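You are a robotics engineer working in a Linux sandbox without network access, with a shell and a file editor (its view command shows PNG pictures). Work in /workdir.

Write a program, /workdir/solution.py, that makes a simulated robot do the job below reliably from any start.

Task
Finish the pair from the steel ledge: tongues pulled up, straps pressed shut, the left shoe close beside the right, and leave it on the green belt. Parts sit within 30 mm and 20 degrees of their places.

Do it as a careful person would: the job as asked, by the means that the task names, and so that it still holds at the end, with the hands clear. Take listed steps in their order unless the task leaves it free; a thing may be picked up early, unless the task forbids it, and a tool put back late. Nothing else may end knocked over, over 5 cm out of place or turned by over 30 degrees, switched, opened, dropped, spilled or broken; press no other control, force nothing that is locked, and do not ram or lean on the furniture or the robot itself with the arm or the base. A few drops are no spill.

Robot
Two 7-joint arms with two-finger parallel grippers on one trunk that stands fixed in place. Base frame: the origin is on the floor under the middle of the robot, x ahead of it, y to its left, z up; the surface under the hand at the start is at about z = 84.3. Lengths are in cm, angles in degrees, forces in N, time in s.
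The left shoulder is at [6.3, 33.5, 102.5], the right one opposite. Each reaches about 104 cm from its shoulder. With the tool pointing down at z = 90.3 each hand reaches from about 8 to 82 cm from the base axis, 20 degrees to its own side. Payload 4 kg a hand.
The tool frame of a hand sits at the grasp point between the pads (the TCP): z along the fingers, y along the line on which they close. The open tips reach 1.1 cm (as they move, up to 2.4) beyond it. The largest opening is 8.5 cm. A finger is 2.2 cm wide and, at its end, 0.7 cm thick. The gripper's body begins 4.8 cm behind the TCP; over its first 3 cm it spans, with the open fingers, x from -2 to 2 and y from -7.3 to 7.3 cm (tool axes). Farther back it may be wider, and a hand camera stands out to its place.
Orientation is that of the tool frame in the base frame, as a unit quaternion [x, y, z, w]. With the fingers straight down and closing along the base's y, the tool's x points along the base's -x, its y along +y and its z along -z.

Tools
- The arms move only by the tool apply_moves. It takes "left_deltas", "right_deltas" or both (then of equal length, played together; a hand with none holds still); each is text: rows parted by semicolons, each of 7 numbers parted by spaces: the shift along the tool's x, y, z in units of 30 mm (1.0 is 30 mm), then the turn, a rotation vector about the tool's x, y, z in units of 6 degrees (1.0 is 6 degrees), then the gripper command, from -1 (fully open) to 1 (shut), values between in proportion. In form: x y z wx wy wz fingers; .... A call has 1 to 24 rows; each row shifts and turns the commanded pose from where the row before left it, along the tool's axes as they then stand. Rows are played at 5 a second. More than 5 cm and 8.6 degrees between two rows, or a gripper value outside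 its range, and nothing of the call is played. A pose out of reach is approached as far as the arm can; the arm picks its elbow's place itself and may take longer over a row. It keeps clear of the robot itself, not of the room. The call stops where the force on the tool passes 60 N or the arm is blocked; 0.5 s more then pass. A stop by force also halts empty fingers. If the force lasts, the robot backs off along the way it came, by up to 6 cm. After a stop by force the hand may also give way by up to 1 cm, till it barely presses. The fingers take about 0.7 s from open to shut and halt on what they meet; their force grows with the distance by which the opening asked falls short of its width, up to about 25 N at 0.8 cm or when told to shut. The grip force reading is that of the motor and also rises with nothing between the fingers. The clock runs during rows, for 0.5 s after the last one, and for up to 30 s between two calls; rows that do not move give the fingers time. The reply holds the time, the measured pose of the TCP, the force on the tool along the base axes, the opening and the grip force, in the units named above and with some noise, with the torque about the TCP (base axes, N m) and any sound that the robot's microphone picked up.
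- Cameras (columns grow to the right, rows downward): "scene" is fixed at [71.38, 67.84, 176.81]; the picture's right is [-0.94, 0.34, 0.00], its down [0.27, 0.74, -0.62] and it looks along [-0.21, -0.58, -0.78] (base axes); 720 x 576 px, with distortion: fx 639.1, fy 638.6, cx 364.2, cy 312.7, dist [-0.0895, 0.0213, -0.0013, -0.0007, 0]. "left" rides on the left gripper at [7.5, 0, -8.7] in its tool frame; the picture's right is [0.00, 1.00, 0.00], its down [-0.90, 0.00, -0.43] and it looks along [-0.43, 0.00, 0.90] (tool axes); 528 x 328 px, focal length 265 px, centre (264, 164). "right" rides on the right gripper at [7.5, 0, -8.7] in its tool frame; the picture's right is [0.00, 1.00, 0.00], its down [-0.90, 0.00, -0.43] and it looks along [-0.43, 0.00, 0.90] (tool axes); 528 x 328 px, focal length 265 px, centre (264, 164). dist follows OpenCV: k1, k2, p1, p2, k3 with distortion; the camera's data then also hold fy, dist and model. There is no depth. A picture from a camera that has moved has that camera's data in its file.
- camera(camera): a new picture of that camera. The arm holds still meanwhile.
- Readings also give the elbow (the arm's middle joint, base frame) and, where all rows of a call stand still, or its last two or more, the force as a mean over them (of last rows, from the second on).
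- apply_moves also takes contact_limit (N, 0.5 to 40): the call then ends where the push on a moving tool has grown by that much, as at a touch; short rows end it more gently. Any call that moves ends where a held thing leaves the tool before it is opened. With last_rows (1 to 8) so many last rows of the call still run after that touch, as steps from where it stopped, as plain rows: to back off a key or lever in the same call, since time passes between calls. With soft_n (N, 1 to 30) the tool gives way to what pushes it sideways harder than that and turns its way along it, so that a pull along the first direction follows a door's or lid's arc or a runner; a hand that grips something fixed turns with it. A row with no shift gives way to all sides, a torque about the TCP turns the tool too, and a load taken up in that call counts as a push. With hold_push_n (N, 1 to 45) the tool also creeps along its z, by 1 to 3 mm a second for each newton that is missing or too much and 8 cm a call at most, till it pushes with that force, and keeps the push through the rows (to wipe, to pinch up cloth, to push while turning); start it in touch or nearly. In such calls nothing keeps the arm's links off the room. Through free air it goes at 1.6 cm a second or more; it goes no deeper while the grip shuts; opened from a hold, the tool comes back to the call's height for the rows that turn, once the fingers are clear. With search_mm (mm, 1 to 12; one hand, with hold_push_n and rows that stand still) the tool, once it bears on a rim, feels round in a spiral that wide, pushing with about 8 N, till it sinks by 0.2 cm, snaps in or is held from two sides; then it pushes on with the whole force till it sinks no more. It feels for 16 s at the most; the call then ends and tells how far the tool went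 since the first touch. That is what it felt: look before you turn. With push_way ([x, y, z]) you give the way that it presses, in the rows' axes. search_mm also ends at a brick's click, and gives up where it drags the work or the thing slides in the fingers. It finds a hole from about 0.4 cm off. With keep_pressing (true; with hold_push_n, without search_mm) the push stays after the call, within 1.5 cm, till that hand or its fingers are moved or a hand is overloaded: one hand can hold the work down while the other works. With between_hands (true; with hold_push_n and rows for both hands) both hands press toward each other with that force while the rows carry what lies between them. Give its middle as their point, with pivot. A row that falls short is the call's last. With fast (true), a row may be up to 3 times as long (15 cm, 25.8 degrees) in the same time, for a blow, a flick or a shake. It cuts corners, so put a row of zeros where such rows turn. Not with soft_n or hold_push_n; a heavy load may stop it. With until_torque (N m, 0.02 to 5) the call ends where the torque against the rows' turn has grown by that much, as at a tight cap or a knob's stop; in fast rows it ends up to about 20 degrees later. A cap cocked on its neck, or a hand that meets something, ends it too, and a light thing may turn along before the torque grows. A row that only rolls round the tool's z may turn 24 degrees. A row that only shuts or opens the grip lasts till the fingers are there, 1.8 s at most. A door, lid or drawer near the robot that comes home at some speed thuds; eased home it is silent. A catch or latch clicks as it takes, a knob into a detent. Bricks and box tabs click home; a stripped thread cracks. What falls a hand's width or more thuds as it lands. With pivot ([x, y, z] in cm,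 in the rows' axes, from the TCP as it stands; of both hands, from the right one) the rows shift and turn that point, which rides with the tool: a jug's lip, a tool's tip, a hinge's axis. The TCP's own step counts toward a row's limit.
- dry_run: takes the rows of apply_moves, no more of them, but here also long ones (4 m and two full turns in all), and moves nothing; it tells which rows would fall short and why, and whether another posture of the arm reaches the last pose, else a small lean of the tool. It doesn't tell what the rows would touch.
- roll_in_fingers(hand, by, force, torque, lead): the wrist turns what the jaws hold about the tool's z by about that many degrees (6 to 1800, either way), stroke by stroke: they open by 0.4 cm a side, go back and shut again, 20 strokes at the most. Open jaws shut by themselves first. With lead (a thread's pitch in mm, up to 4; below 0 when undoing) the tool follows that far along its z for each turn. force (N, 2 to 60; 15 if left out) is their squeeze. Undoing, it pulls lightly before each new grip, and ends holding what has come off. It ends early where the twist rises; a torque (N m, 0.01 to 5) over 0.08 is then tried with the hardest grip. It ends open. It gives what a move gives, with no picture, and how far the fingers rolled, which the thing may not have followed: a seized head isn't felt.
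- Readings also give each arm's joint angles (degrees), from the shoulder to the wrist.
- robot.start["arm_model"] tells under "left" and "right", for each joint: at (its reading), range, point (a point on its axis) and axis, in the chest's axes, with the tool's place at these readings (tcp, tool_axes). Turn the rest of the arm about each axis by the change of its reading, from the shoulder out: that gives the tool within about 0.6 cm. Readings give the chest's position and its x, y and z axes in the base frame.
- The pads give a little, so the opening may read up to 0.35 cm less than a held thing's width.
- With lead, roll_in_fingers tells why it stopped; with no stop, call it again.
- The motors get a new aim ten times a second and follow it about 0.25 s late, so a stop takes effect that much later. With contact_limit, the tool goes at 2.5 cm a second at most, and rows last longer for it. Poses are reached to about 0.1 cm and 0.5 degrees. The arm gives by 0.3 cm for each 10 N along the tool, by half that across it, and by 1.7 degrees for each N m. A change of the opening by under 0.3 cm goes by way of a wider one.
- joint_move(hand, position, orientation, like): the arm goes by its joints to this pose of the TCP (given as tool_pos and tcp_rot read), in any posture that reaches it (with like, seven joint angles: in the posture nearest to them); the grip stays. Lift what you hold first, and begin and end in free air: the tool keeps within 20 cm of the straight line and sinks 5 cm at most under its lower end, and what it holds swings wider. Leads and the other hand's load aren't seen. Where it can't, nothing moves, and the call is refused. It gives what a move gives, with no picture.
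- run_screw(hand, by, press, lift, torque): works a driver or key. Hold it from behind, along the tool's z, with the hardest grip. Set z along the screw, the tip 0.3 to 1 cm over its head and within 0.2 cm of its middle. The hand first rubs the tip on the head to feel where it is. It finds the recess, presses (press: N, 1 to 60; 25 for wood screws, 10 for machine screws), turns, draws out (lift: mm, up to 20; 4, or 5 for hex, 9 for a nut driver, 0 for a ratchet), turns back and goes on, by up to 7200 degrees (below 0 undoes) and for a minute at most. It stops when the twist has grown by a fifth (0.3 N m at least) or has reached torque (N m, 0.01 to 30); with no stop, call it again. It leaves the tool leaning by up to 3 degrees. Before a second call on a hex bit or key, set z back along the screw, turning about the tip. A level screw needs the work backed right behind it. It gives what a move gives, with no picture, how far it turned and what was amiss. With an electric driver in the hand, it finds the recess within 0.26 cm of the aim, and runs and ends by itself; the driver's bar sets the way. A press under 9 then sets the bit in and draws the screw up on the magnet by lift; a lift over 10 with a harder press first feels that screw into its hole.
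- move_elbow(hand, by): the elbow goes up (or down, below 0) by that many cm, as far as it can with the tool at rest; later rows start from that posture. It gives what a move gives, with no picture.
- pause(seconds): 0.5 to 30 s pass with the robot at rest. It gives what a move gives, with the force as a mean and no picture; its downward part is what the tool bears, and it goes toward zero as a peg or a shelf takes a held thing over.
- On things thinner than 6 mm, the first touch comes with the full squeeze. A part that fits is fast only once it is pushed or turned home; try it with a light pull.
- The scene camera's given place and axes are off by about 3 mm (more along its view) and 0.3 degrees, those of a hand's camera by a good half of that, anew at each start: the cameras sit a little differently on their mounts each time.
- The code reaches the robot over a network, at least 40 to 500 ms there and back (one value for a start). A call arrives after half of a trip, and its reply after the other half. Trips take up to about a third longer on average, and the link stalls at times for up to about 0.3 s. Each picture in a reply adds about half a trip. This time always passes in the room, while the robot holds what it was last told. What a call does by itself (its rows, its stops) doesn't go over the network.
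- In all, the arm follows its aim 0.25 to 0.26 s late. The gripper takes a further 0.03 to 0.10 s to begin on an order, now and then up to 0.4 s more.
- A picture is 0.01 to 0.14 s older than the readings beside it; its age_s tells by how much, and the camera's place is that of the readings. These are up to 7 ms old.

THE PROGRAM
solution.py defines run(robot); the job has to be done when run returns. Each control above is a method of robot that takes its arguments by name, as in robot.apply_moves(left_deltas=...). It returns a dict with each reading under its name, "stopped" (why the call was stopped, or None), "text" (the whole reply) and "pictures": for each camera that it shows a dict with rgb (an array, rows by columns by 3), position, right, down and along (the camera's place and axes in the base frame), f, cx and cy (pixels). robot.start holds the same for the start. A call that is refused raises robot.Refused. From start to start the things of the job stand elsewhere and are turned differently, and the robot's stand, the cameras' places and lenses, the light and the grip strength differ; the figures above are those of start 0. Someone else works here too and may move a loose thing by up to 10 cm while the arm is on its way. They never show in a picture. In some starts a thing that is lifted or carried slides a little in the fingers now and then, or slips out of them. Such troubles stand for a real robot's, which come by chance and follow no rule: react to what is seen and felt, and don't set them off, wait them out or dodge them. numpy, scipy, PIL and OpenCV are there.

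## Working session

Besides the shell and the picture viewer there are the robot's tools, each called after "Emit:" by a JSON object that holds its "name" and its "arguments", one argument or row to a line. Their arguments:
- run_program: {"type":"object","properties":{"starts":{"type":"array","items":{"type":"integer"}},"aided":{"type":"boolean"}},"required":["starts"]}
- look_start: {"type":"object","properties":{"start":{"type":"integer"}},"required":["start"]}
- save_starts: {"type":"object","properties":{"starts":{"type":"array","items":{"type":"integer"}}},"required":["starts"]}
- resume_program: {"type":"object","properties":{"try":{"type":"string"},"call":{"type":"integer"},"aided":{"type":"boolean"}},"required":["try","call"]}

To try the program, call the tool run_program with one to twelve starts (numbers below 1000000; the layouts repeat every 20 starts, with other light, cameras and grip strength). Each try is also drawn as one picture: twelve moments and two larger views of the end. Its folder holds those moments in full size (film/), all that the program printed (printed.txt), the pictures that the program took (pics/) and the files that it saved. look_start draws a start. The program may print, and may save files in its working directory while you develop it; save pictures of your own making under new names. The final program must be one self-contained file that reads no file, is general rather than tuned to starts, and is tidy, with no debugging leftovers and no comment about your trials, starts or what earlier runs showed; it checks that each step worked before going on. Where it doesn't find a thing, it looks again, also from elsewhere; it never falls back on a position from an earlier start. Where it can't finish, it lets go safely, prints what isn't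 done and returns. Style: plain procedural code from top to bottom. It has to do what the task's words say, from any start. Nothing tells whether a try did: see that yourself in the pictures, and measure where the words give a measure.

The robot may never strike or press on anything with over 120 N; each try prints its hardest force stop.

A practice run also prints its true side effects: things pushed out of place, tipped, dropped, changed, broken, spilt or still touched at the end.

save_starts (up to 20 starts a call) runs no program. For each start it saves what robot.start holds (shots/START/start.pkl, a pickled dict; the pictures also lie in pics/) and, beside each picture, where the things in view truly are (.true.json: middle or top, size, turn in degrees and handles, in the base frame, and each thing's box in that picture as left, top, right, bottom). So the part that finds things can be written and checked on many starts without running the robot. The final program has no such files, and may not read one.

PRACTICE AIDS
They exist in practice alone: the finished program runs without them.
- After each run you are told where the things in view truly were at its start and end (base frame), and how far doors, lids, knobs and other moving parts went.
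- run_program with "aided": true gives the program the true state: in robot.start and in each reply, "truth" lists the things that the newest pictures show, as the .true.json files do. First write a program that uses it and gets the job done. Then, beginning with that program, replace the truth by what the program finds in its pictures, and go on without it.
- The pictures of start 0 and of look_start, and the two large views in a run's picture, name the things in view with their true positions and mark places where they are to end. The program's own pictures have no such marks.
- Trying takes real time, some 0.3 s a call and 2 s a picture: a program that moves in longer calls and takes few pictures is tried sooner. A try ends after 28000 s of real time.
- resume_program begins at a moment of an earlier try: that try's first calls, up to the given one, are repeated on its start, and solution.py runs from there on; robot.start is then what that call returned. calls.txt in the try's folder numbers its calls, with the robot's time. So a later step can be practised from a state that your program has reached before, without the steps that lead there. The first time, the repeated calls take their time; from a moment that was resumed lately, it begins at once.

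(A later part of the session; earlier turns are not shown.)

```bash
cd /workdir && sed -n '471,$p' dev/main.py
```

```text
        edge = belt_edge_in(pics)
        if edge is not None:
            pair, others = [], []
            for shoe in sorted((shoe for pic in pics for shoe in shoes_in(pic, edge)), key=lambda shoe: -shoe['score']):
                if not any(near(shoe['pose'], known['pose'], 7, 181) for known in pair + others):
                    on_ledge = edge - 30 < shoe['pose'][0] < edge + 6
                    (pair if on_ledge and len(pair) < 2 else others).append(dict(shoe, side=None))
            if len(pair) == 2:
                rig.update(belt_edge=edge, pair=pair, others=others)
                return
        pics.append(next(more, None))
        if pics[-1] is None:
            raise RuntimeError('the belt and two shoes on the ledge were not found')


def unlikeness(shoe, other):
    return np.linalg.norm(shoe['pose'][:2] - other['pose'][:2]) + abs(wrap(shoe['pose'][3] - other['pose'][3])) / 30


def track(rig, pic, closely=None):
    """Updates the known shoes from a picture and returns those that it shows."""
    known = rig['pair'] + rig['others']
    found = shoes_in(pic, rig['belt_edge'])
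    matched = {}
    for apart, i, j in sorted((unlikeness(a, b), i, j) for i, a in enumerate(known) for j, b in enumerate(found)):
        if i not in matched and j not in matched.values() and apart < (18 if i < 2 else 5):
            matched[i] = j
            if known[i] is closely or not near(known[i]['pose'], found[j]['pose'], 2.5, 12):
                known[i].update(found[j])
    rig['others'] += [shoe for j, shoe in enumerate(found) if j not in matched.values()]
    return [known[i] for i in matched]


def look_at(rig, hand, shoe):
    """Updates the shoe's pose and picture from this hand's camera; False if it doesn't show."""
    return any(seen is shoe for seen in track(rig, take_picture(rig, hand), shoe))


def find_again(rig, shoe):
    for pic in views_from_elsewhere(rig):
        if any(seen is shoe for seen in track(rig, pic, shoe)):
            return
    raise RuntimeError('a shoe is no longer to be found standing upright')


def first_look(arm, pose, plan):
    """The tool's pose and posture for the first look of a plan, and the arm's least margin in all of it."""
    joints, margin = best_posture(arm, [view_of(pose, plan['view'], NEAR_VIEW)] + plan['way'])
    best = (None, None, -1.0)
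    for lean in (0.0, 15.0, 30.0):
        if best[2] < min(margin, 12):
            target = view_of(pose, plan['view'] - lean, FAR_VIEW)
            posture, room = posture_for(arm, target, joints)
            if min(margin, room) > best[2]:
                best = (target, posture, min(margin, room))
    return best


def choose(rig, pose, plans, failed=()):
    """The hand and the plan that suit the arms best, or None. What failed once comes last; twice, not at all."""
    own = 'left' if pose[1] > 5 else 'right'
    choices = []
    for rank, plan in enumerate(plans):
        for hand, arm in rig['arms'].items():
            strikes = failed.count((hand, rank))
            target, joints, margin = first_look(arm, pose, plan)
            if margin > 1 and strikes < 2:
                merit = min(margin, 15) + 2 * (hand == own) + 3 * (hand not in rig['parked'])
                choices.append(dict(plan, hand=hand, rank=rank, target=target, joints=joints,
                                    merit=merit - plan['cost'] - 20 * strikes))
        if any(choice['merit'] >= 12 - plan['cost'] for choice in choices):
            break
    return max(choices, key=lambda choice: choice['merit'], default=None)


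def close_in(rig, shoe, plan):
    """Looks at the shoe from afar, then from close by; True if it stands as planned and the plan is in reach."""
    hand, planned = plan['hand'], shoe['pose']
    if not send(rig, hand, plan['target'], plan['joints']):
        return False
    if not look_at(rig, hand, shoe):
        find_again(rig, shoe)
        return False
    seen = shoe['pose']
    return (near(seen, planned, 3, 10) and move(rig, hand, [view_of(seen, plan['view'], NEAR_VIEW)], OPEN) and
            in_reach(rig, hand, plan['way']) and look_at(rig, hand, shoe) and near(shoe['pose'], seen, 1.5, 5))


def approach(rig, shoe, plans_for):
    """Brings a hand over the shoe and takes a close look at it; returns the chosen plan, or None.

    plans_for(pose) yields the ways to do the next step, the best first. Each holds the tool's tilt for the
    close look (view), the tool's poses after it (way) and how much worse it is than the best (cost).
    """
    failed = []
    for _ in range(10):
        planned = shoe['pose']
        plan = choose(rig, planned, plans_for(planned), failed)
        if plan is None or close_in(rig, shoe, plan):
            return plan
        failed = failed + [(plan['hand'], plan['rank'])] if near(shoe['pose'], planned, 3, 10) else []
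    return None


def look_again(rig, plan, shoe, aside=0.0):
    """Takes a close look at the shoe after a step; False if it doesn't show."""
    move(rig, plan['hand'], [view_of(shoe['pose'], plan['view'], NEAR_VIEW, aside)], OPEN)
    return look_at(rig, plan['hand'], shoe)


def obstacles_for(rig, shoe):
    return [other['pose'] for other in rig['pair'] + rig['others'] if other is not shoe]


# ---------------------------------------------------------------- gripping and carrying

def holds(rig, hand):
    """Whether the fingers stand as far apart as a shoe is wide."""
    return 5.6 < rig['reply'][hand + '_grip_width'] < 7.9


def squeeze(rig, hand):
    play(rig, hand, [[0, 0, 0, 0, 0, 0, grip] for grip in (-0.85, -0.7, -0.55, SHUT, SHUT, SHUT)])
    return holds(rig, hand)


def let_go(rig, hand):
    """Opens the fingers and takes them straight up, clear of the shoes."""
    play(rig, hand, [[0, 0, 0, 0, 0, 0, OPEN]] * 3)
    rise(rig, hand, LEDGE_Z + 15, OPEN)


def routes(rig, shoe, goal):
    """Yields routes of shoe poses that lead round the other shoes to the goal, turning one way or the other."""
    begin = shoe['pose']
    obstacles = obstacles_for(rig, shoe)
    room = [min(1.5, gap(begin, other) - 0.3, gap(goal, other) - 0.3) for other in obstacles]
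    vias = [(begin[:2] + goal[:2]) / 2]
    vias += [np.array([x, y]) for x in np.arange(min(begin[0] - 4, goal[0] - 24), goal[0] + 6, 4.0)
             for y in np.arange(-28.0, 42.0, 4.0) if x > rig['belt_edge'] - 16]
    vias.sort(key=lambda via: np.linalg.norm(via - begin[:2]) + np.linalg.norm(via - goal[:2]))
    short = wrap(goal[3] - begin[3])
    for turn in (short, short - math.copysign(360, short)):
        end = np.array([*goal[:3], begin[3] + turn])
        for via, shares in itertools.product(vias, ((0.5,), (0,), (1,), (0, 1))):
            route = [begin, *(np.array([*via, goal[2], begin[3] + share * turn]) for share in shares), end]
            poses = np.vstack([np.linspace(a, b, 16) for a, b in zip(route, route[1:])])
            if all(gap(poses, other) > least for other, least in zip(obstacles, room)):
                yield route
                break


def carry_way(route, point, tilt, turn_step):
    """The tool's poses that take a shoe, held at this point, along a route just above the table."""
    z = max(route[0][2], route[-1][2]) + LIFT
    poses = [pose for a, b in zip(route, route[1:])
             for pose in np.linspace(a, b, 2 + int(abs(b[3] - a[3]) / turn_step))[1:]]
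    return [tool_at([pose[0], pose[1], z, pose[3]], point, tilt) for pose in poses]


def carry_plans(rig, shoe, goal, point):
    for route in routes(rig, shoe, goal):
        for view, tilt in ((20.0, 10.0), (10.0, 10.0), (5.0, 0.0), (-10.0, 10.0)):
            way = [tool_at(route[0], point, tilt), *carry_way(route, point, tilt, 45), tool_at(goal, point, tilt)]
            yield {'view': view, 'way': way, 'cost': 4 * (abs(route[-1][3] - route[0][3]) > 240),
                   'tilt': tilt, 'route': route}


def haul(rig, hand, way):
    """Moves what the hand holds in short stretches, and stops where it has slid in the fingers."""
    width = rig['reply'][hand + '_grip_width']
    rows = rows_along(tool_now(rig, hand), way, SHUT, 2.0, 6.0)
    for first in range(0, len(rows), 8):
        if not play(rig, hand, rows[first:first + 8]) or abs(rig['reply'][hand + '_grip_width'] - width) > 0.4:
            return


def set_down(rig, hand, shoe, point):
    """Lowers what the hand holds till it stands, and notes where the shoe should now be."""
    position, turn = tool_now(rig, hand)
    toe = turn.apply([1.0, 0.0, 0.0])
    yaw = math.degrees(math.atan2(-toe[0], toe[1]))
    x, y, _ = placed([*position, yaw], [-point])[0]
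    shoe['pose'] = np.array([x, y, floor_under(x, rig['belt_edge']), yaw])
    if holds(rig, hand):
        down = np.array([*position[:2], shoe['pose'][2] + point[2] - 0.3])
        move(rig, hand, [(down, turn)], SHUT, step=0.3, contact_limit=4)


def carry(rig, shoe, goal, point):
    """Picks the shoe up at this point and stands it at the goal, or wherever the carrying has to stop."""
    plan = approach(rig, shoe, lambda pose: carry_plans(rig, shoe, goal, point))
    if plan is None:
        return
    hand, tilt, route, pose = plan['hand'], plan['tilt'], plan['route'], shoe['pose']
    route[0] = np.array([*pose[:3], route[0][3] + wrap(pose[3] - route[0][3])])
    if (move(rig, hand, [tool_at(pose, point + [0, 0, 6.0], tilt)], OPEN) and
            move(rig, hand, [tool_at(pose, point, tilt)], OPEN, step=0.6, contact_limit=7) and squeeze(rig, hand)):
        lift = [tool_at(pose, point + [0, 0, up], tilt) for up in (0.3 * LIFT, LIFT)]
        haul(rig, hand, lift + carry_way(route, point, tilt, 12))
        set_down(rig, hand, shoe, point)
    let_go(rig, hand)
    if not look_again(rig, plan, shoe):
        find_again(rig, shoe)


# ---------------------------------------------------------------- tongues

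def hook_ways(pose, tilt, extra=0.0):
    """Tool poses for the shut fingers: over the opening, in behind the tongue, up with it, and out."""
    slope = math.tan(math.radians(tilt))

    def behind_tip(room, z):
        return part_at(pose, [0, -3.5 - room + (6.85 - z) * slope, z], tilt, FINGER_EDGE)

    def lifted(ahead, up):
        return part_at(pose, [0, -3.5 + 1.45 * slope + ahead, 5.4 + up], tilt, FINGER_EDGE)

    down = [behind_tip(0.4, 8.0), behind_tip(0.5, 5.4)]
    pull = [lifted(0.1, 0.05), lifted(0.25, 1.7), lifted(0.45 + extra, 2.8 + extra)]
    out = [lifted(-0.9, 2.8 + extra), lifted(-2.2, 7.0)]
    return behind_tip(-0.3, 11.0), down, pull, out


def hook_plans(pose):
    for tilt, cost in ((25.0, 0), (20.0, 3)):
        over, down, pull, _ = hook_ways(pose, tilt)
        yield {'view': tilt, 'way': [over, down[-1], pull[-1]], 'cost': cost}


def handy_pose(rig, shoe):
    """A pose on the ledge, close to the shoe's own, at which its tongue is in easy reach."""
    edge = rig['belt_edge']
    x = np.clip(38.0, edge - 12, edge - 8)
    for turn, shift in itertools.product((40, -40, 80, -80), (0, 6, -6)):
        pose = np.array([x, shoe['pose'][1] + shift, LEDGE_Z, wrap(shoe['pose'][3] + turn)])
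        if all(gap(pose, other) > 4 for other in obstacles_for(rig, shoe)):
            plan = choose(rig, pose, hook_plans(pose))
            if plan is not None and plan['merit'] >= 14:
                return pose
    raise RuntimeError('a tongue is out of reach')


def note_side(shoe):
    """An open strap sticks out to the outer side, which tells a left shoe from a right one."""
    left, right = (label_strength(shoe['pic'], shoe['pose'], side, LABEL_OPEN) for side in ('left', 'right'))
    if shoe['side'] is None and abs(left - right) > 4:
        shoe['side'] = 'left' if left > right else 'right'


def tongue_is_up(shoe, least):
    angle = tongue_angle(shoe['pic'], shoe['pose'])
    return angle is not None and angle >= least


def pull_tongue(rig, shoe):
    """The shut fingers reach in behind the tongue's tip and draw it up. An awkward shoe is turned first."""
    for attempt in range(7):
        plan = approach(rig, shoe, hook_plans)
        if plan is None:
            carry(rig, shoe, handy_pose(rig, shoe), HEEL_POINT)
            continue
        note_side(shoe)
        least = TONGUE_AIM if attempt < 4 else TONGUE_LEAST
        if tongue_is_up(shoe, least):
            return
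        hand = plan['hand']
        over, down, pull, out = hook_ways(shoe['pose'], plan['view'], extra=min(0.2 * attempt, 0.5))
        if (move(rig, hand, [over], SHUT, step=2.0, contact_limit=6) and
                move(rig, hand, down, SHUT, step=0.6, contact_limit=6) and
                move(rig, hand, pull, SHUT, step=0.3, contact_limit=10)):
            move(rig, hand, out, SHUT, step=1.0)
        else:
            position, turn = tool_now(rig, hand)
            move(rig, hand, [(position - turn.apply([0, 0, 7.0]), turn)], SHUT, step=1.5)
        if look_again(rig, plan, shoe) and tongue_is_up(shoe, least):
            return
    raise RuntimeError('a tongue would not come up')


# ---------------------------------------------------------------- straps

def strap_point(shoe, outward=0.0, up=0.0):
    return (STRAP_POINT + [outward, 0, up]) * [OUTWARD[shoe['side']], 1, 1]


def strap_is_shut(rig, plan, shoe):
    """Looks from the strap's side. A strap that has not caught springs out again, and its label with it."""
    if not look_again(rig, plan, shoe, aside=4.0 * OUTWARD[shoe['side']]):
        return False
    shut, out = (label_strength(shoe['pic'], shoe['pose'], shoe['side'], spots) for spots in (LABEL_SHUT, LABEL_OPEN))
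    return shut > 4 and out < 1.5 * shut


def press_strap(rig, shoe):
    """One finger folds the strap down the shoe's side, then the two press it on."""
    def fold_way(pose):
        steps = ((0.7, 6.0), (0.7, 2.8), (0.35, 1.8), (0.0, 0.8), (0.0, -0.45), (0.0, 0.0))
        return [tool_at(pose, strap_point(shoe, outward, up), 0.0) for outward, up in steps]

    def plans(pose):
        way = fold_way(pose)
        return [{'view': view, 'way': [way[0], way[-1]], 'cost': 0} for view in (20.0, 10.0, 0.0)]

    for _ in range(6):
        plan = approach(rig, shoe, plans)
        if plan is not None and not tongue_is_up(shoe, TONGUE_LEAST):  # a shut strap pins the tongue as it stands
            pull_tongue(rig, shoe)
            plan = approach(rig, shoe, plans)
        if plan is None:
            break
        hand, way = plan['hand'], fold_way(shoe['pose'])
        if move(rig, hand, way[:1], OPEN) and move(rig, hand, way[1:], OPEN, step=0.6, contact_limit=7):
            squeeze(rig, hand)
        let_go(rig, hand)
        if strap_is_shut(rig, plan, shoe):
            return
    raise RuntimeError('the %s strap could not be pressed shut' % shoe['side'])


# ---------------------------------------------------------------- the pair on the belt

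def beside(right):
    """The left shoe's pose beside a right shoe."""
    return np.array([*placed(right, [[-PAIR_SPACING, 0, 0]])[0], right[3]])


def on_belt(rig, pose, room):
    xs = placed(pose, SPINE)[:, 0] - rig['belt_edge']
    return HALF_WIDTH + room < xs.min() and xs.max() < BELT_WIDTH - HALF_WIDTH - room and abs(pose[1]) < 27


def suits_pair(rig, right):
    """Whether there is room on the belt, within reach, for a right shoe at this pose and a left one beside it."""
    both = np.array([right, beside(right)])
    grips = [tool_at(pose, STRAP_POINT + [0, 0, 3.0], 10.0) for pose in both]
    return (abs(wrap(right[3] - PAIR_YAW)) < 15 and all(on_belt(rig, pose, 3.0) for pose in both) and
            all(gap(both, other['pose']) > 4 for other in rig['others']) and
            all(any(best_posture(arm, [grip])[1] > 12 for arm in rig['arms'].values()) for grip in grips))


def place_for_pair(rig, right):
    """The right shoe's place on the belt: near the middle, but where a hand can take it."""
    edge = rig['belt_edge']
    for y, x in itertools.product((-5.0, 2.0, -12.0, 9.0, -20.0), (np.clip(66.0, edge + 17, edge + 20.5), edge + 15)):
        pose = np.array([x, y, BELT_Z, PAIR_YAW])
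        if suits_pair(rig, pose) and choose(rig, right['pose'], carry_plans(rig, right, pose, strap_point(right))):
            return pose
    raise RuntimeError('there is no free place on the belt within reach')


def stand_at(rig, shoe, goal_now, good):
    """Carries the shoe to goal_now() until good() holds."""
    for _ in range(10):
        if good():
            return
        track(rig, take_picture(rig, 'scene'))
        carry(rig, shoe, goal_now(), strap_point(shoe))
    if not good():
        raise RuntimeError('the %s shoe could not be stood at its place' % shoe['side'])


def check(rig, shoe):
    """Looks closely at a shoe; returns whether its tongue is up and whether its strap is shut."""
    plan = approach(rig, shoe, lambda pose: [{'view': view, 'way': [], 'cost': 0} for view in (25.0, 20.0)])
    if plan is None:
        raise RuntimeError('the %s shoe could not be checked' % shoe['side'])
    return tongue_is_up(shoe, TONGUE_LEAST), strap_is_shut(rig, plan, shoe)


# ---------------------------------------------------------------- the job

def name_shoes(rig):
    """The left and the right shoe."""
    first, second = rig['pair']
    for shoe, other in ((first, second), (second, first)):
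        if shoe['side'] is None and other['side'] is not None:
            shoe['side'] = 'left' if other['side'] == 'right' else 'right'
    if {first['side'], second['side']} != {'left', 'right'}:
        raise RuntimeError('the left shoe could not be told from the right')
    return (first, second) if first['side'] == 'left' else (second, first)


def finish_pair(rig, done):
    """Does the job, and keeps in done which of its parts hold."""
    survey(rig)
    for shoe in sorted(rig['pair'], key=lambda shoe: shoe['pose'][1]):
        pull_tongue(rig, shoe)
    done['tongues up'] = True

    left, right = name_shoes(rig)
    press_strap(rig, left)
    press_strap(rig, right)
    done['straps shut'] = True

    def paired():
        return near(left['pose'], beside(right['pose']), 1.2, 7) and on_belt(rig, left['pose'], 2.0)

    for _ in range(4):
        stand_at(rig, right, lambda: place_for_pair(rig, right), lambda: suits_pair(rig, right['pose']))
        stand_at(rig, left, lambda: beside(right['pose']), paired)
        ups, shuts = zip(check(rig, left), check(rig, right))
        done.update({'tongues up': all(ups), 'straps shut': all(shuts),
                     'pair side by side on the belt': paired() and on_belt(rig, right['pose'], 2.0)})
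        if all(done.values()):
            return
        for shoe, up, shut in zip((left, right), ups, shuts):
            if not up:
                pull_tongue(rig, shoe)
            if not shut:
                press_strap(rig, shoe)
    raise RuntimeError('the pair did not pass its last check')


def run(robot):
    rig = {'robot': robot, 'reply': robot.start, 'parked': set(),
           'arms': {hand: arm_of(robot.start, hand) for hand in ('left', 'right')}}
    done = {'tongues up': False, 'straps shut': False, 'pair side by side on the belt': False}
    try:
        finish_pair(rig, done)
        print('The pair is finished and stands on the belt.')
    except (RuntimeError, robot.Refused) as trouble:
        print('Not done: %s (%s).' % (', '.join(part for part in done if not done[part]), trouble))
    park(rig, 'left')
    park(rig, 'right')
```

```bash
cd /workdir && cp dev/main.py solution.py && cp dev/main.py dev/main_v4.py && python3 -c "import ast;ast.parse(open('solution.py').read())" && grep -n "truth\|open(\|harness" solution.py; md5sum solution.py
```

```text
939aebdbaa5a00637de119a7d3e9300e  solution.py
```

Emit:
{"name": "run_program", "arguments": {
  "starts": [110,111,112,113,114,115,116,117,118,119]
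}}

```text
start 110: the program ran to its end; ended at 180 s after 103 calls; force stops 0; side effects: none; picture: runs/022_start110/film.png
truly, at the start (base frame, cm): green belt top [80.0, -10.0, 84.3], turned -90.0 degrees; left shoe of junior size middle [45.0, 20.1, 89.7], turned -58.0 degrees; right shoe of junior size middle [45.0, -10.8, 89.7], turned -126.0 degrees; left shoe strap root middle [45.4, 20.0, 93.2], turned to 7.6 degrees (shut 0.0, open 33.0); left shoe strap middle middle [44.1, 22.4, 93.5], turned to 28.8 degrees (shut 0.0, open 54.0); left shoe tongue middle [43.4, 19.0, 92.2], turned to -55.0 degrees (shut 0.0, open -55.0); left shoe strap middle [42.6, 24.4, 93.2], turned to 32.0 degrees (shut 0.0, open 57.0); right shoe strap middle middle [43.7, -12.8, 92.9], turned to 11.0 degrees (shut 0.0, open 36.0); right shoe strap middle [42.0, -14.1, 91.5], turned to 20.0 degrees (shut 0.0, open 45.0); right shoe strap root middle [45.3, -10.7, 93.1], turned to 2.7 degrees (shut 0.0, open 28.0); right shoe tongue middle [43.4, -9.6, 92.2], turned to -55.0 degrees (shut 0.0, open -55.0); paper wad middle [46.4, 21.0, 88.5], turned -58.0 degrees; paper wad middle [46.4, -11.6, 88.5], turned -125.0 degrees; finished right shoe strap middle [74.2, 40.5, 89.9], turned to 0.1 degrees (shut 0.0, open 47.0); finished right shoe tongue middle [73.2, 44.2, 92.8], turned to -0.0 degrees (shut 0.0, open -55.0); finished right shoe strap middle middle [75.2, 41.6, 91.8], turned to -0.0 degrees (shut 0.0, open 45.0)
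truly, at the end (base frame, cm): green belt top [80.0, -10.0, 84.3], turned -90.0 degrees; left shoe of junior size middle [71.1, 4.9, 89.0], turned -90.0 degrees; right shoe of junior size middle [70.9, -5.1, 89.0], turned -90.0 degrees
truly, parts that move: left shoe strap root turns from 0 (shut) to 33 (open) degrees: 7.6 at the start, -0.3 to 7.6 on the way, -0.3 at the end; left shoe strap middle turns from 0 (shut) to 54 (open) degrees: 28.8 at the start, 1.1 to 28.8 on the way, 1.5 at the end; left shoe tongue turns from 0 (shut) to -55 (open) degrees: -55 at the start, -55 to 4.8 on the way, 4.8 at the end; left shoe strap turns from 0 (shut) to 57 (open) degrees: 32 at the start, -2.9 to 32 on the way, -2.4 at the end; right shoe strap middle turns from 0 (shut) to 36 (open) degrees: 11 at the start, -1.1 to 11 on the way, -1.1 at the end; right shoe strap turns from 0 (shut) to 45 (open) degrees: 20 at the start, 1.7 to 20 on the way, 6.8 at the end; right shoe strap root turns from 0 (shut) to 28 (open) degrees: 2.7 at the start, -1.1 to 2.8 on the way, -0.3 at the end; right shoe tongue turns from 0 (shut) to -55 (open) degrees: -55 at the start, -55 to 7.5 on the way, 7.5 at the end
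The pair is finished and stands on the belt.

start 111: the program ran to its end; ended at 200 s after 103 calls; force stops 0; side effects: none; picture: runs/022_start111/film.png
truly, at the start (base frame, cm): green belt top [75.0, -10.0, 84.3], turned -90.0 degrees; left shoe of junior size middle [40.2, 19.8, 89.7], turned -117.0 degrees; right shoe of junior size middle [40.0, -13.4, 89.7], turned 116.0 degrees; left shoe strap root middle [40.2, 19.5, 93.2], turned to 7.6 degrees (shut 0.0, open 33.0); left shoe strap middle middle [41.7, 21.8, 93.5], turned to 28.8 degrees (shut 0.0, open 54.0); left shoe tongue middle [38.3, 20.7, 92.2], turned to -55.0 degrees (shut 0.0, open -55.0); right shoe strap root middle [39.9, -13.7, 93.1], turned to 2.7 degrees (shut 0.0, open 28.0); right shoe strap middle middle [38.8, -11.2, 92.9], turned to 11.0 degrees (shut 0.0, open 36.0); left shoe strap middle [42.6, 24.1, 93.2], turned to 32.0 degrees (shut 0.0, open 57.0); right shoe tongue middle [41.8, -12.5, 92.2], turned to -55.0 degrees (shut 0.0, open -55.0); right shoe strap middle [38.6, -9.1, 91.5], turned to 20.0 degrees (shut 0.0, open 45.0); paper wad middle [41.6, 19.2, 88.5], turned -117.0 degrees; paper wad middle [38.6, -14.2, 88.5], turned 117.0 degrees
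truly, at the end (base frame, cm): green belt top [75.0, -10.0, 84.3], turned -90.0 degrees; left shoe of junior size middle [67.1, 4.6, 89.0], turned -91.0 degrees; right shoe of junior size middle [67.0, -5.2, 89.0], turned -91.0 degrees; finished right shoe tongue middle [68.2, 44.2, 92.8], turned to -0.0 degrees (shut 0.0, open -55.0)
truly, parts that move: left shoe strap root turns from 0 (shut) to 33 (open) degrees: 7.6 at the start, -0.2 to 7.8 on the way, -0.2 at the end; left shoe strap middle turns from 0 (shut) to 54 (open) degrees: 28.8 at the start, 1.3 to 28.8 on the way, 2 at the end; left shoe tongue turns from 0 (shut) to -55 (open) degrees: -55 at the start, -55 to -2.6 on the way, -2.7 at the end; right shoe strap root turns from 0 (shut) to 28 (open) degrees: 2.7 at the start, 0.6 to 3.1 on the way, 3 at the end; right shoe strap middle turns from 0 (shut) to 36 (open) degrees: 11 at the start, -4 to 11 on the way, -4 at the end; left shoe strap turns from 0 (shut) to 57 (open) degrees: 32 at the start, -3.7 to 32 on the way, -3.3 at the end; right shoe tongue turns from 0 (shut) to -55 (open) degrees: -55 at the start, -55 to 4.3 on the way, 4.3 at the end; right shoe strap turns from 0 (shut) to 45 (open) degrees: 20 at the start, 0.5 to 20 on the way, 1 at the end
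The pair is finished and stands on the belt.

start 112: the program ran to its end; ended at 197 s after 119 calls; force stops 0; side effects: none; picture: runs/022_start112/film.png
truly, at the start (base frame, cm): green belt top [75.0, 0.0, 84.3], turned -90.0 degrees; left shoe of junior size middle [40.3, 35.3, 89.7], turned -13.0 degrees; right shoe of junior size middle [44.0, 6.8, 89.7], turned -61.0 degrees; left shoe strap root middle [40.6, 35.5, 93.2], turned to 7.6 degrees (shut 0.0, open 33.0); left shoe strap middle middle [38.0, 36.3, 93.5], turned to 28.8 degrees (shut 0.0, open 54.0); left shoe tongue middle [39.9, 33.4, 92.2], turned to -55.0 degrees (shut 0.0, open -55.0); left shoe strap middle [35.5, 36.6, 93.2], turned to 32.0 degrees (shut 0.0, open 57.0); paper wad middle [40.5, 36.9, 88.5], turned -13.0 degrees; right shoe strap middle middle [45.3, 4.7, 92.9], turned to 11.0 degrees (shut 0.0, open 36.0); right shoe tongue middle [42.3, 5.9, 92.2], turned to -55.0 degrees (shut 0.0, open -55.0); right shoe strap middle [45.7, 2.6, 91.5], turned to 20.0 degrees (shut 0.0, open 45.0); right shoe strap root middle [44.1, 7.1, 93.1], turned to 2.7 degrees (shut 0.0, open 28.0); paper wad middle [45.4, 7.7, 88.5], turned -60.0 degrees; finished right shoe tongue middle [68.2, 54.2, 92.8], turned to -0.0 degrees (shut 0.0, open -55.0); finished right shoe strap middle [69.2, 50.5, 89.9], turned to 0.1 degrees (shut 0.0, open 47.0); finished right shoe strap middle middle [70.2, 51.6, 91.8], turned to -0.0 degrees (shut 0.0, open 45.0)
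truly, at the end (base frame, cm): green belt top [75.0, 0.0, 84.3], turned -90.0 degrees; left shoe of junior size middle [66.7, 5.0, 89.0], turned -90.0 degrees; right shoe of junior size middle [67.0, -5.0, 89.0], turned -89.0 degrees; finished right shoe tongue middle [68.2, 54.2, 92.8], turned to -0.0 degrees (shut 0.0, open -55.0)
truly, parts that move: left shoe strap root turns from 0 (shut) to 33 (open) degrees: 7.6 at the start, 0.7 to 7.8 on the way, 0.8 at the end; left shoe strap middle turns from 0 (shut) to 54 (open) degrees: 28.8 at the start, -3 to 28.8 on the way, 1.2 at the end; left shoe tongue turns from 0 (shut) to -55 (open) degrees: -55 at the start, -55 to 3 on the way, 3 at the end; left shoe strap turns from 0 (shut) to 57 (open) degrees: 32 at the start, -3.7 to 32 on the way, -3.6 at the end; right shoe strap middle turns from 0 (shut) to 36 (open) degrees: 11 at the start, -3.8 to 11 on the way, -3.7 at the end; right shoe tongue turns from 0 (shut) to -55 (open) degrees: -55 at the start, -55 to 7.7 on the way, 7.7 at the end; right shoe strap turns from 0 (shut) to 45 (open) degrees: 20 at the start, -1.1 to 20 on the way, -0.3 at the end; right shoe strap root turns from 0 (shut) to 28 (open) degrees: 2.7 at the start, 2.3 to 3.7 on the way, 3.6 at the end
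The pair is finished and stands on the belt.

start 113: the program ran to its end; ended at 197 s after 105 calls; force stops 0; side effects: none; picture: runs/022_start113/film.png
truly, at the start (base frame, cm): green belt top [80.0, -10.0, 84.3], turned -90.0 degrees; left shoe of junior size middle [51.8, 29.5, 89.7], turned -109.0 degrees; right shoe of junior size middle [43.9, 3.4, 89.7], turned -13.0 degrees; left shoe strap root middle [52.0, 29.2, 93.2], turned to 7.6 degrees (shut 0.0, open 33.0); left shoe strap middle middle [53.0, 31.7, 93.5], turned to 28.8 degrees (shut 0.0, open 54.0); left shoe tongue middle [49.9, 30.1, 92.2], turned to -55.0 degrees (shut 0.0, open -55.0); left shoe strap middle [53.7, 34.1, 93.2], turned to 32.0 degrees (shut 0.0, open 57.0); paper wad middle [53.3, 29.0, 88.5], turned -109.0 degrees; right shoe tongue middle [43.4, 1.5, 92.2], turned to -55.0 degrees (shut 0.0, open -55.0); right shoe strap middle middle [46.3, 3.0, 92.9], turned to 11.0 degrees (shut 0.0, open 36.0); right shoe strap root middle [43.7, 3.7, 93.1], turned to 2.7 degrees (shut 0.0, open 28.0); right shoe strap middle [48.1, 1.8, 91.5], turned to 20.0 degrees (shut 0.0, open 45.0); paper wad middle [44.1, 5.0, 88.5], turned -12.0 degrees; finished right shoe tongue middle [73.2, 44.2, 92.8], turned to -0.0 degrees (shut 0.0, open -55.0); finished right shoe strap middle [74.2, 40.5, 89.9], turned to 0.1 degrees (shut 0.0, open 47.0); finished right shoe strap middle middle [75.2, 41.6, 91.8], turned to -0.0 degrees (shut 0.0, open 45.0)
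truly, at the end (base frame, cm): green belt top [80.0, -10.0, 84.3], turned -90.0 degrees; left shoe of junior size middle [72.0, 5.0, 89.0], turned -90.0 degrees; right shoe of junior size middle [71.9, -5.1, 89.0], turned -90.0 degrees
truly, parts that move: left shoe strap root turns from 0 (shut) to 33 (open) degrees: 7.6 at the start, -0.8 to 7.8 on the way, 3.5 at the end; left shoe strap middle turns from 0 (shut) to 54 (open) degrees: 28.8 at the start, -2.4 to 28.8 on the way, -1.3 at the end; left shoe tongue turns from 0 (shut) to -55 (open) degrees: -55 at the start, -55 to 3.9 on the way, 3.9 at the end; left shoe strap turns from 0 (shut) to 57 (open) degrees: 32 at the start, -3.8 to 32 on the way, -3.7 at the end; right shoe tongue turns from 0 (shut) to -55 (open) degrees: -55 at the start, -55 to 7.1 on the way, 7.1 at the end; right shoe strap middle turns from 0 (shut) to 36 (open) degrees: 11 at the start, -1.5 to 11 on the way, -1.5 at the end; right shoe strap root turns from 0 (shut) to 28 (open) degrees: 2.7 at the start, -0.7 to 2.8 on the way, 0.2 at the end; right shoe strap turns from 0 (shut) to 45 (open) degrees: 20 at the start, -0.3 to 20 on the way, 4.9 at the end
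The pair is finished and stands on the belt.

start 114: the program ran to its end; ended at 193 s after 107 calls; force stops 0; side effects: none; picture: runs/022_start114/film.png
truly, at the start (base frame, cm): green belt top [65.0, 5.0, 84.3], turned -90.0 degrees; left shoe of junior size middle [27.1, 33.7, 89.7], turned -31.0 degrees; right shoe of junior size middle [25.9, 8.3, 89.7], turned -1.0 degrees; right shoe strap middle middle [28.4, 8.3, 92.9], turned to 11.0 degrees (shut 0.0, open 36.0); right shoe strap middle [30.4, 7.6, 91.5], turned to 20.0 degrees (shut 0.0, open 45.0); right shoe tongue middle [25.8, 6.3, 92.2], turned to -55.0 degrees (shut 0.0, open -55.0); right shoe strap root middle [25.7, 8.5, 93.1], turned to 2.7 degrees (shut 0.0, open 28.0); left shoe strap root middle [27.4, 33.8, 93.2], turned to 7.6 degrees (shut 0.0, open 33.0); left shoe strap middle middle [25.2, 35.4, 93.5], turned to 28.8 degrees (shut 0.0, open 54.0); paper wad middle [25.9, 9.9, 88.5], turned 0.0 degrees; left shoe strap middle [23.0, 36.5, 93.2], turned to 32.0 degrees (shut 0.0, open 57.0); finished right shoe tongue middle [58.2, 59.2, 92.8], turned to -0.0 degrees (shut 0.0, open -55.0); finished right shoe strap middle middle [60.2, 56.6, 91.8], turned to -0.0 degrees (shut 0.0, open 45.0); finished right shoe strap middle [59.2, 55.5, 89.9], turned to 0.1 degrees (shut 0.0, open 47.0); finished right shoe strap root middle [60.7, 59.2, 92.4], turned to 0.0 degrees (shut 0.0, open 32.0); finished right shoe of junior size middle [60.5, 58.9, 89.0], turned -95.0 degrees
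truly, at the end (base frame, cm): green belt top [65.0, 5.0, 84.3], turned -90.0 degrees; left shoe of junior size middle [61.2, 5.1, 89.0], turned -90.0 degrees; right shoe of junior size middle [61.0, -5.0, 89.0], turned -91.0 degrees; finished right shoe tongue middle [58.2, 59.2, 92.8], turned to -0.0 degrees (shut 0.0, open -55.0); finished right shoe strap middle middle [60.2, 56.6, 91.8], turned to -0.0 degrees (shut 0.0, open 45.0); finished right shoe strap root middle [60.7, 59.2, 92.4], turned to 0.0 degrees (shut 0.0, open 32.0); finished right shoe strap middle [59.2, 55.5, 89.9], turned to 0.1 degrees (shut 0.0, open 47.0); finished left shoe tongue middle [60.1, 70.0, 92.8], turned to -0.0 degrees (shut 0.0, open -55.0); finished right shoe of junior size middle [60.5, 58.9, 89.0], turned -95.0 degrees; finished left shoe strap root middle [62.5, 69.6, 92.4], turned to 0.0 degrees (shut 0.0, open 32.0); finished left shoe strap middle middle [62.5, 72.2, 91.8], turned to -0.0 degrees (shut 0.0, open 45.0)
truly, parts that move: right shoe strap middle turns from 0 (shut) to 36 (open) degrees: 11 at the start, -2.9 to 11 on the way, -2.9 at the end; right shoe strap turns from 0 (shut) to 45 (open) degrees: 20 at the start, 0.1 to 20 on the way, 1.3 at the end; right shoe tongue turns from 0 (shut) to -55 (open) degrees: -55 at the start, -55 to 6.6 on the way, 6.6 at the end; right shoe strap root turns from 0 (shut) to 28 (open) degrees: 2.7 at the start, 0.5 to 2.8 on the way, 1.8 at the end; left shoe strap root turns from 0 (shut) to 33 (open) degrees: 7.6 at the start, 1 to 7.6 on the way, 1 at the end; left shoe strap middle turns from 0 (shut) to 54 (open) degrees: 28.8 at the start, -0.1 to 28.8 on the way, 1 at the end; left shoe strap turns from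 0 (shut) to 57 (open) degrees: 32 at the start, -3.7 to 32 on the way, -3.7 at the end; finished right shoe tongue turns from 0 (shut) to -55 (open) degrees: -0 at the start, -0 to -0 on the way, -0 at the end
The pair is finished and stands on the belt.

start 115: the program ran to its end; ended at 175 s after 109 calls; force stops 0; side effects: none; picture: runs/022_start115/film.png
truly, at the start (base frame, cm): green belt top [65.0, 0.0, 84.3], turned -90.0 degrees; left shoe of junior size middle [37.5, 22.4, 89.7], turned 90.0 degrees; right shoe of junior size middle [27.0, -1.2, 89.7], turned 40.0 degrees; left shoe strap middle middle [37.1, 19.9, 93.5], turned to 28.8 degrees (shut 0.0, open 54.0); left shoe strap root middle [37.3, 22.6, 93.2], turned to 7.6 degrees (shut 0.0, open 33.0); left shoe strap middle [37.3, 17.5, 93.2], turned to 32.0 degrees (shut 0.0, open 57.0); left shoe tongue middle [39.5, 22.4, 92.1], turned to -55.0 degrees (shut 0.0, open -55.0); right shoe tongue middle [28.3, -2.8, 92.2], turned to -55.0 degrees (shut 0.0, open -55.0); right shoe strap middle middle [28.8, 0.4, 92.9], turned to 11.0 degrees (shut 0.0, open 36.0); right shoe strap root middle [26.7, -1.2, 93.1], turned to 2.7 degrees (shut 0.0, open 28.0); right shoe strap middle [30.8, 1.2, 91.5], turned to 20.0 degrees (shut 0.0, open 45.0); paper wad middle [35.9, 22.3, 88.5], turned 90.0 degrees; paper wad middle [25.9, -0.1, 88.5], turned 41.0 degrees; finished right shoe strap middle [59.2, 50.5, 89.9], turned to 0.1 degrees (shut 0.0, open 47.0); finished right shoe strap middle middle [60.2, 51.6, 91.8], turned to -0.0 degrees (shut 0.0, open 45.0); finished right shoe tongue middle [58.2, 54.2, 92.8], turned to -0.0 degrees (shut 0.0, open -55.0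)
truly, at the end (base frame, cm): green belt top [65.0, 0.0, 84.3], turned -90.0 degrees; left shoe of junior size middle [60.9, 4.8, 89.0], turned -90.0 degrees; right shoe of junior size middle [60.1, -5.1, 89.0], turned -92.0 degrees; finished right shoe tongue middle [58.2, 54.2, 92.8], turned to -0.0 degrees (shut 0.0, open -55.0); finished right shoe strap middle middle [60.2, 51.6, 91.8], turned to -0.0 degrees (shut 0.0, open 45.0); finished right shoe strap root middle [60.7, 54.2, 92.4], turned to 0.0 degrees (shut 0.0, open 32.0); finished right shoe strap middle [59.2, 50.5, 89.9], turned to 0.1 degrees (shut 0.0, open 47.0); finished left shoe tongue middle [60.1, 65.0, 92.8], turned to -0.0 degrees (shut 0.0, open -55.0); finished right shoe of junior size middle [60.5, 54.0, 89.0], turned -95.0 degrees; finished left shoe strap root middle [62.5, 64.6, 92.4], turned to 0.0 degrees (shut 0.0, open 32.0); finished left shoe strap middle middle [62.5, 67.2, 91.8], turned to -0.0 degrees (shut 0.0, open 45.0); finished left shoe of junior size middle [62.4, 64.9, 89.0], turned -94.0 degrees
truly, parts that move: left shoe strap middle turns from 0 (shut) to 54 (open) degrees: 28.8 at the start, -0.1 to 28.8 on the way, 0.3 at the end; left shoe strap root turns from 0 (shut) to 33 (open) degrees: 7.6 at the start, -1 to 7.8 on the way, 1 at the end; left shoe strap turns from 0 (shut) to 57 (open) degrees: 32 at the start, -3 to 32 on the way, -2.6 at the end; left shoe tongue turns from 0 (shut) to -55 (open) degrees: -55 at the start, -55 to 4.2 on the way, 4.2 at the end; right shoe tongue turns from 0 (shut) to -55 (open) degrees: -55 at the start, -55 to 7.5 on the way, 7.5 at the end; right shoe strap middle turns from 0 (shut) to 36 (open) degrees: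 11 at the start, -3.2 to 11 on the way, -3.2 at the end; right shoe strap root turns from 0 (shut) to 28 (open) degrees: 2.7 at the start, 0.3 to 2.7 on the way, 1.6 at the end; right shoe strap turns from 0 (shut) to 45 (open) degrees: 20 at the start, -1.3 to 20 on the way, 3.2 at the end
The pair is finished and stands on the belt.

start 116: the program ran to its end; ended at 223 s after 104 calls; force stops 0; side effects: none; picture: runs/022_start116/film.png
truly, at the start (base frame, cm): green belt top [80.0, 0.0, 84.3], turned -90.0 degrees; left shoe of junior size middle [53.0, 30.1, 89.7], turned 11.0 degrees; right shoe of junior size middle [50.1, -2.8, 89.7], turned -140.0 degrees; right shoe strap middle middle [48.3, -4.5, 92.9], turned to 11.0 degrees (shut 0.0, open 36.0); right shoe strap middle [46.3, -5.3, 91.5], turned to 20.0 degrees (shut 0.0, open 45.0); right shoe strap root middle [50.3, -2.8, 93.1], turned to 2.7 degrees (shut 0.0, open 28.0); right shoe tongue middle [48.8, -1.3, 92.2], turned to -55.0 degrees (shut 0.0, open -55.0); left shoe strap middle [48.2, 29.4, 93.2], turned to 32.0 degrees (shut 0.0, open 57.0); paper wad middle [51.2, -4.0, 88.5], turned -139.0 degrees; left shoe strap middle middle [50.6, 30.0, 93.5], turned to 28.8 degrees (shut 0.0, open 54.0); left shoe strap root middle [53.2, 30.4, 93.2], turned to 7.6 degrees (shut 0.0, open 33.0); left shoe tongue middle [53.5, 28.1, 92.2], turned to -55.0 degrees (shut 0.0, open -55.0); paper wad middle [52.7, 31.6, 88.5], turned 11.0 degrees
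truly, at the end (base frame, cm): green belt top [80.0, 0.0, 84.3], turned -90.0 degrees; left shoe of junior size middle [72.0, 5.2, 89.0], turned -90.0 degrees; right shoe of junior size middle [71.7, -5.1, 89.0], turned -90.0 degrees
truly, parts that move: right shoe strap middle turns from 0 (shut) to 36 (open) degrees: 11 at the start, -3.3 to 11 on the way, -2.8 at the end; right shoe strap turns from 0 (shut) to 45 (open) degrees: 20 at the start, -0.4 to 20 on the way, 0.1 at the end; right shoe strap root turns from 0 (shut) to 28 (open) degrees: 2.7 at the start, 2.4 to 3.3 on the way, 2.4 at the end; right shoe tongue turns from 0 (shut) to -55 (open) degrees: -55 at the start, -55 to 6.1 on the way, 6.1 at the end; left shoe strap turns from 0 (shut) to 57 (open) degrees: 32 at the start, -3.7 to 32 on the way, -3.7 at the end; left shoe strap middle turns from 0 (shut) to 54 (open) degrees: 28.8 at the start, -1.7 to 28.8 on the way, -0.5 at the end; left shoe strap root turns from 0 (shut) to 33 (open) degrees: 7.6 at the start, 1.1 to 7.8 on the way, 2.5 at the end; left shoe tongue turns from 0 (shut) to -55 (open) degrees: -55 at the start, -55 to 1.5 on the way, 1.4 at the end
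The pair is finished and stands on the belt.

start 117: the program ran to its end; ended at 193 s after 104 calls; force stops 0; side effects: none; picture: runs/022_start117/film.png
truly, at the start (base frame, cm): green belt top [70.0, -10.0, 84.3], turned -90.0 degrees; left shoe of junior size middle [40.7, 22.7, 89.7], turned 37.0 degrees; right shoe of junior size middle [43.6, -5.4, 89.7], turned 115.0 degrees; left shoe strap middle middle [38.5, 21.6, 93.5], turned to 28.8 degrees (shut 0.0, open 54.0); left shoe strap root middle [40.8, 23.1, 93.2], turned to 7.6 degrees (shut 0.0, open 33.0); left shoe strap middle [36.6, 19.9, 93.2], turned to 32.0 degrees (shut 0.0, open 57.0); left shoe tongue middle [42.0, 21.1, 92.2], turned to -55.0 degrees (shut 0.0, open -55.0); paper wad middle [39.7, 24.0, 88.5], turned 37.0 degrees; right shoe strap middle [42.3, -1.2, 91.5], turned to 20.0 degrees (shut 0.0, open 45.0); right shoe strap middle middle [42.5, -3.3, 92.9], turned to 11.0 degrees (shut 0.0, open 36.0); right shoe strap root middle [43.6, -5.7, 93.1], turned to 2.7 degrees (shut 0.0, open 28.0); right shoe tongue middle [45.5, -4.6, 92.1], turned to -55.0 degrees (shut 0.0, open -55.0); finished right shoe strap middle [64.2, 40.5, 89.9], turned to 0.1 degrees (shut 0.0, open 47.0); finished right shoe strap middle middle [65.2, 41.6, 91.8], turned to -0.0 degrees (shut 0.0, open 45.0); finished right shoe tongue middle [63.2, 44.2, 92.8], turned to -0.0 degrees (shut 0.0, open -55.0); finished right shoe strap root middle [65.7, 44.2, 92.4], turned to 0.0 degrees (shut 0.0, open 32.0)
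truly, at the end (base frame, cm): green belt top [70.0, -10.0, 84.3], turned -90.0 degrees; left shoe of junior size middle [66.1, 4.9, 89.0], turned -91.0 degrees; right shoe of junior size middle [66.0, -5.2, 89.0], turned -90.0 degrees; finished right shoe tongue middle [63.2, 44.2, 92.8], turned to -0.0 degrees (shut 0.0, open -55.0); finished left shoe tongue middle [65.1, 55.0, 92.8], turned to -0.0 degrees (shut 0.0, open -55.0); finished right shoe strap root middle [65.7, 44.2, 92.4], turned to 0.0 degrees (shut 0.0, open 32.0); finished right shoe strap middle middle [65.2, 41.6, 91.8], turned to -0.0 degrees (shut 0.0, open 45.0); finished left shoe strap root middle [67.5, 54.6, 92.4], turned to 0.0 degrees (shut 0.0, open 32.0); finished right shoe strap middle [64.2, 40.5, 89.9], turned to 0.1 degrees (shut 0.0, open 47.0)
truly, parts that move: left shoe strap middle turns from 0 (shut) to 54 (open) degrees: 28.8 at the start, 0.7 to 28.8 on the way, 1.8 at the end; left shoe strap root turns from 0 (shut) to 33 (open) degrees: 7.6 at the start, 0 to 7.9 on the way, 0 at the end; left shoe strap turns from 0 (shut) to 57 (open) degrees: 32 at the start, -3.6 to 32 on the way, -3.5 at the end; left shoe tongue turns from 0 (shut) to -55 (open) degrees: -55 at the start, -55 to 4.5 on the way, 4.5 at the end; right shoe strap turns from 0 (shut) to 45 (open) degrees: 20 at the start, -0.7 to 20 on the way, 1.8 at the end; right shoe strap middle turns from 0 (shut) to 36 (open) degrees: 11 at the start, -2.5 to 11 on the way, -2.5 at the end; right shoe strap root turns from 0 (shut) to 28 (open) degrees: 2.7 at the start, 1 to 2.8 on the way, 1.4 at the end; right shoe tongue turns from 0 (shut) to -55 (open) degrees: -55 at the start, -55 to 11.7 on the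 way, 11.7 at the end
The pair is finished and stands on the belt.

start 118: the program ran to its end; ended at 178 s after 102 calls; force stops 0; side effects: none; picture: runs/022_start118/film.png
truly, at the start (base frame, cm): green belt top [70.0, -10.0, 84.3], turned -90.0 degrees; left shoe of junior size middle [38.4, 22.9, 89.7], turned -130.0 degrees; right shoe of junior size middle [43.3, -10.1, 89.7], turned -138.0 degrees; left shoe strap root middle [38.4, 22.5, 93.2], turned to 7.6 degrees (shut 0.0, open 33.0); left shoe strap middle middle [40.3, 24.5, 93.5], turned to 28.8 degrees (shut 0.0, open 54.0); left shoe strap middle [41.7, 26.5, 93.2], turned to 32.0 degrees (shut 0.0, open 57.0); right shoe strap middle middle [41.5, -11.8, 92.9], turned to 11.0 degrees (shut 0.0, open 36.0); left shoe tongue middle [36.8, 24.1, 92.2], turned to -55.0 degrees (shut 0.0, open -55.0); right shoe strap root middle [43.6, -10.1, 93.1], turned to 2.7 degrees (shut 0.0, open 28.0); right shoe strap middle [39.6, -12.7, 91.5], turned to 20.0 degrees (shut 0.0, open 45.0); right shoe tongue middle [42.0, -8.6, 92.1], turned to -55.0 degrees (shut 0.0, open -55.0); paper wad middle [39.6, 21.9, 88.5], turned -130.0 degrees; paper wad middle [44.4, -11.2, 88.5], turned -137.0 degrees; finished right shoe strap middle [64.2, 40.5, 89.9], turned to 0.1 degrees (shut 0.0, open 47.0); finished right shoe strap middle middle [65.2, 41.6, 91.8], turned to -0.0 degrees (shut 0.0, open 45.0); finished right shoe tongue middle [63.2, 44.2, 92.8], turned to -0.0 degrees (shut 0.0, open -55.0)
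truly, at the end (base frame, cm): green belt top [70.0, -10.0, 84.3], turned -90.0 degrees; left shoe of junior size middle [64.6, 4.9, 89.0], turned -90.0 degrees; right shoe of junior size middle [64.4, -5.1, 89.0], turned -90.0 degrees; finished right shoe tongue middle [63.2, 44.2, 92.8], turned to -0.0 degrees (shut 0.0, open -55.0); finished right shoe strap root middle [65.7, 44.2, 92.4], turned to 0.0 degrees (shut 0.0, open 32.0); finished right shoe strap middle middle [65.2, 41.6, 91.8], turned to -0.0 degrees (shut 0.0, open 45.0); finished right shoe strap middle [64.2, 40.5, 89.9], turned to 0.1 degrees (shut 0.0, open 47.0)
truly, parts that move: left shoe strap root turns from 0 (shut) to 33 (open) degrees: 7.6 at the start, 0.5 to 7.6 on the way, 0.5 at the end; left shoe strap middle turns from 0 (shut) to 54 (open) degrees: 28.8 at the start, 0.1 to 28.8 on the way, 0.9 at the end; left shoe strap turns from 0 (shut) to 57 (open) degrees: 32 at the start, -2.8 to 32 on the way, -2.8 at the end; right shoe strap middle turns from 0 (shut) to 36 (open) degrees: 11 at the start, -1.9 to 11 on the way, -1.9 at the end; left shoe tongue turns from 0 (shut) to -55 (open) degrees: -55 at the start, -55 to 9.5 on the way, 9.5 at the end; right shoe strap root turns from 0 (shut) to 28 (open) degrees: 2.7 at the start, -0.3 to 2.8 on the way, 0.7 at the end; right shoe strap turns from 0 (shut) to 45 (open) degrees: 20 at the start, -2 to 20 on the way, 3.3 at the end; right shoe tongue turns from 0 (shut) to -55 (open) degrees: -55 at the start, -55 to 3.8 on the way, 3.8 at the end
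The pair is finished and stands on the belt.

start 119: the program ran to its end; ended at 181 s after 103 calls; force stops 0; side effects: none; picture: runs/022_start119/film.png
truly, at the start (base frame, cm): green belt top [75.0, -10.0, 84.3], turned -90.0 degrees; left shoe of junior size middle [45.6, 18.7, 89.7], turned -172.0 degrees; right shoe of junior size middle [38.9, -7.5, 89.7], turned -84.0 degrees; left shoe strap root middle [45.4, 18.5, 93.2], turned to 7.6 degrees (shut 0.0, open 33.0); left shoe strap middle middle [48.1, 18.7, 93.5], turned to 28.8 degrees (shut 0.0, open 54.0); left shoe tongue middle [45.3, 20.7, 92.2], turned to -55.0 degrees (shut 0.0, open -55.0); left shoe strap middle [50.5, 19.2, 93.2], turned to 32.0 degrees (shut 0.0, open 57.0); paper wad middle [45.9, 17.2, 88.5], turned -172.0 degrees; right shoe strap middle middle [39.2, -9.9, 92.9], turned to 11.0 degrees (shut 0.0, open 36.0); right shoe strap middle [38.7, -11.9, 91.5], turned to 20.0 degrees (shut 0.0, open 45.0); right shoe strap root middle [39.0, -7.2, 93.1], turned to 2.7 degrees (shut 0.0, open 28.0); right shoe tongue middle [36.9, -7.6, 92.2], turned to -55.0 degrees (shut 0.0, open -55.0); paper wad middle [40.4, -7.2, 88.5], turned -83.0 degrees; finished right shoe strap middle [69.2, 40.5, 89.9], turned to 0.1 degrees (shut 0.0, open 47.0); finished right shoe tongue middle [68.2, 44.2, 92.8], turned to -0.0 degrees (shut 0.0, open -55.0); finished right shoe strap middle middle [70.2, 41.6, 91.8], turned to -0.0 degrees (shut 0.0, open 45.0)
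truly, at the end (base frame, cm): green belt top [75.0, -10.0, 84.3], turned -90.0 degrees; left shoe of junior size middle [67.4, 4.9, 89.0], turned -91.0 degrees; right shoe of junior size middle [67.3, -5.1, 89.0], turned -90.0 degrees; finished right shoe tongue middle [68.2, 44.2, 92.8], turned to -0.0 degrees (shut 0.0, open -55.0)
truly, parts that move: left shoe strap root turns from 0 (shut) to 33 (open) degrees: 7.6 at the start, 0.5 to 7.9 on the way, 0.5 at the end; left shoe strap middle turns from 0 (shut) to 54 (open) degrees: 28.8 at the start, 0.5 to 28.8 on the way, 1.2 at the end; left shoe tongue turns from 0 (shut) to -55 (open) degrees: -55 at the start, -55 to 6.2 on the way, 6.2 at the end; left shoe strap turns from 0 (shut) to 57 (open) degrees: 32 at the start, -3.4 to 32 on the way, -3.2 at the end; right shoe strap middle turns from 0 (shut) to 36 (open) degrees: 11 at the start, -3.5 to 11 on the way, -3.5 at the end; right shoe strap turns from 0 (shut) to 45 (open) degrees: 20 at the start, 0.2 to 20 on the way, 1.8 at the end; right shoe strap root turns from 0 (shut) to 28 (open) degrees: 2.7 at the start, 1 to 2.7 on the way, 2.2 at the end; right shoe tongue turns from 0 (shut) to -55 (open) degrees: -55 at the start, -55 to 5.6 on the way, 5.5 at the end
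The pair is finished and stands on the belt.
```

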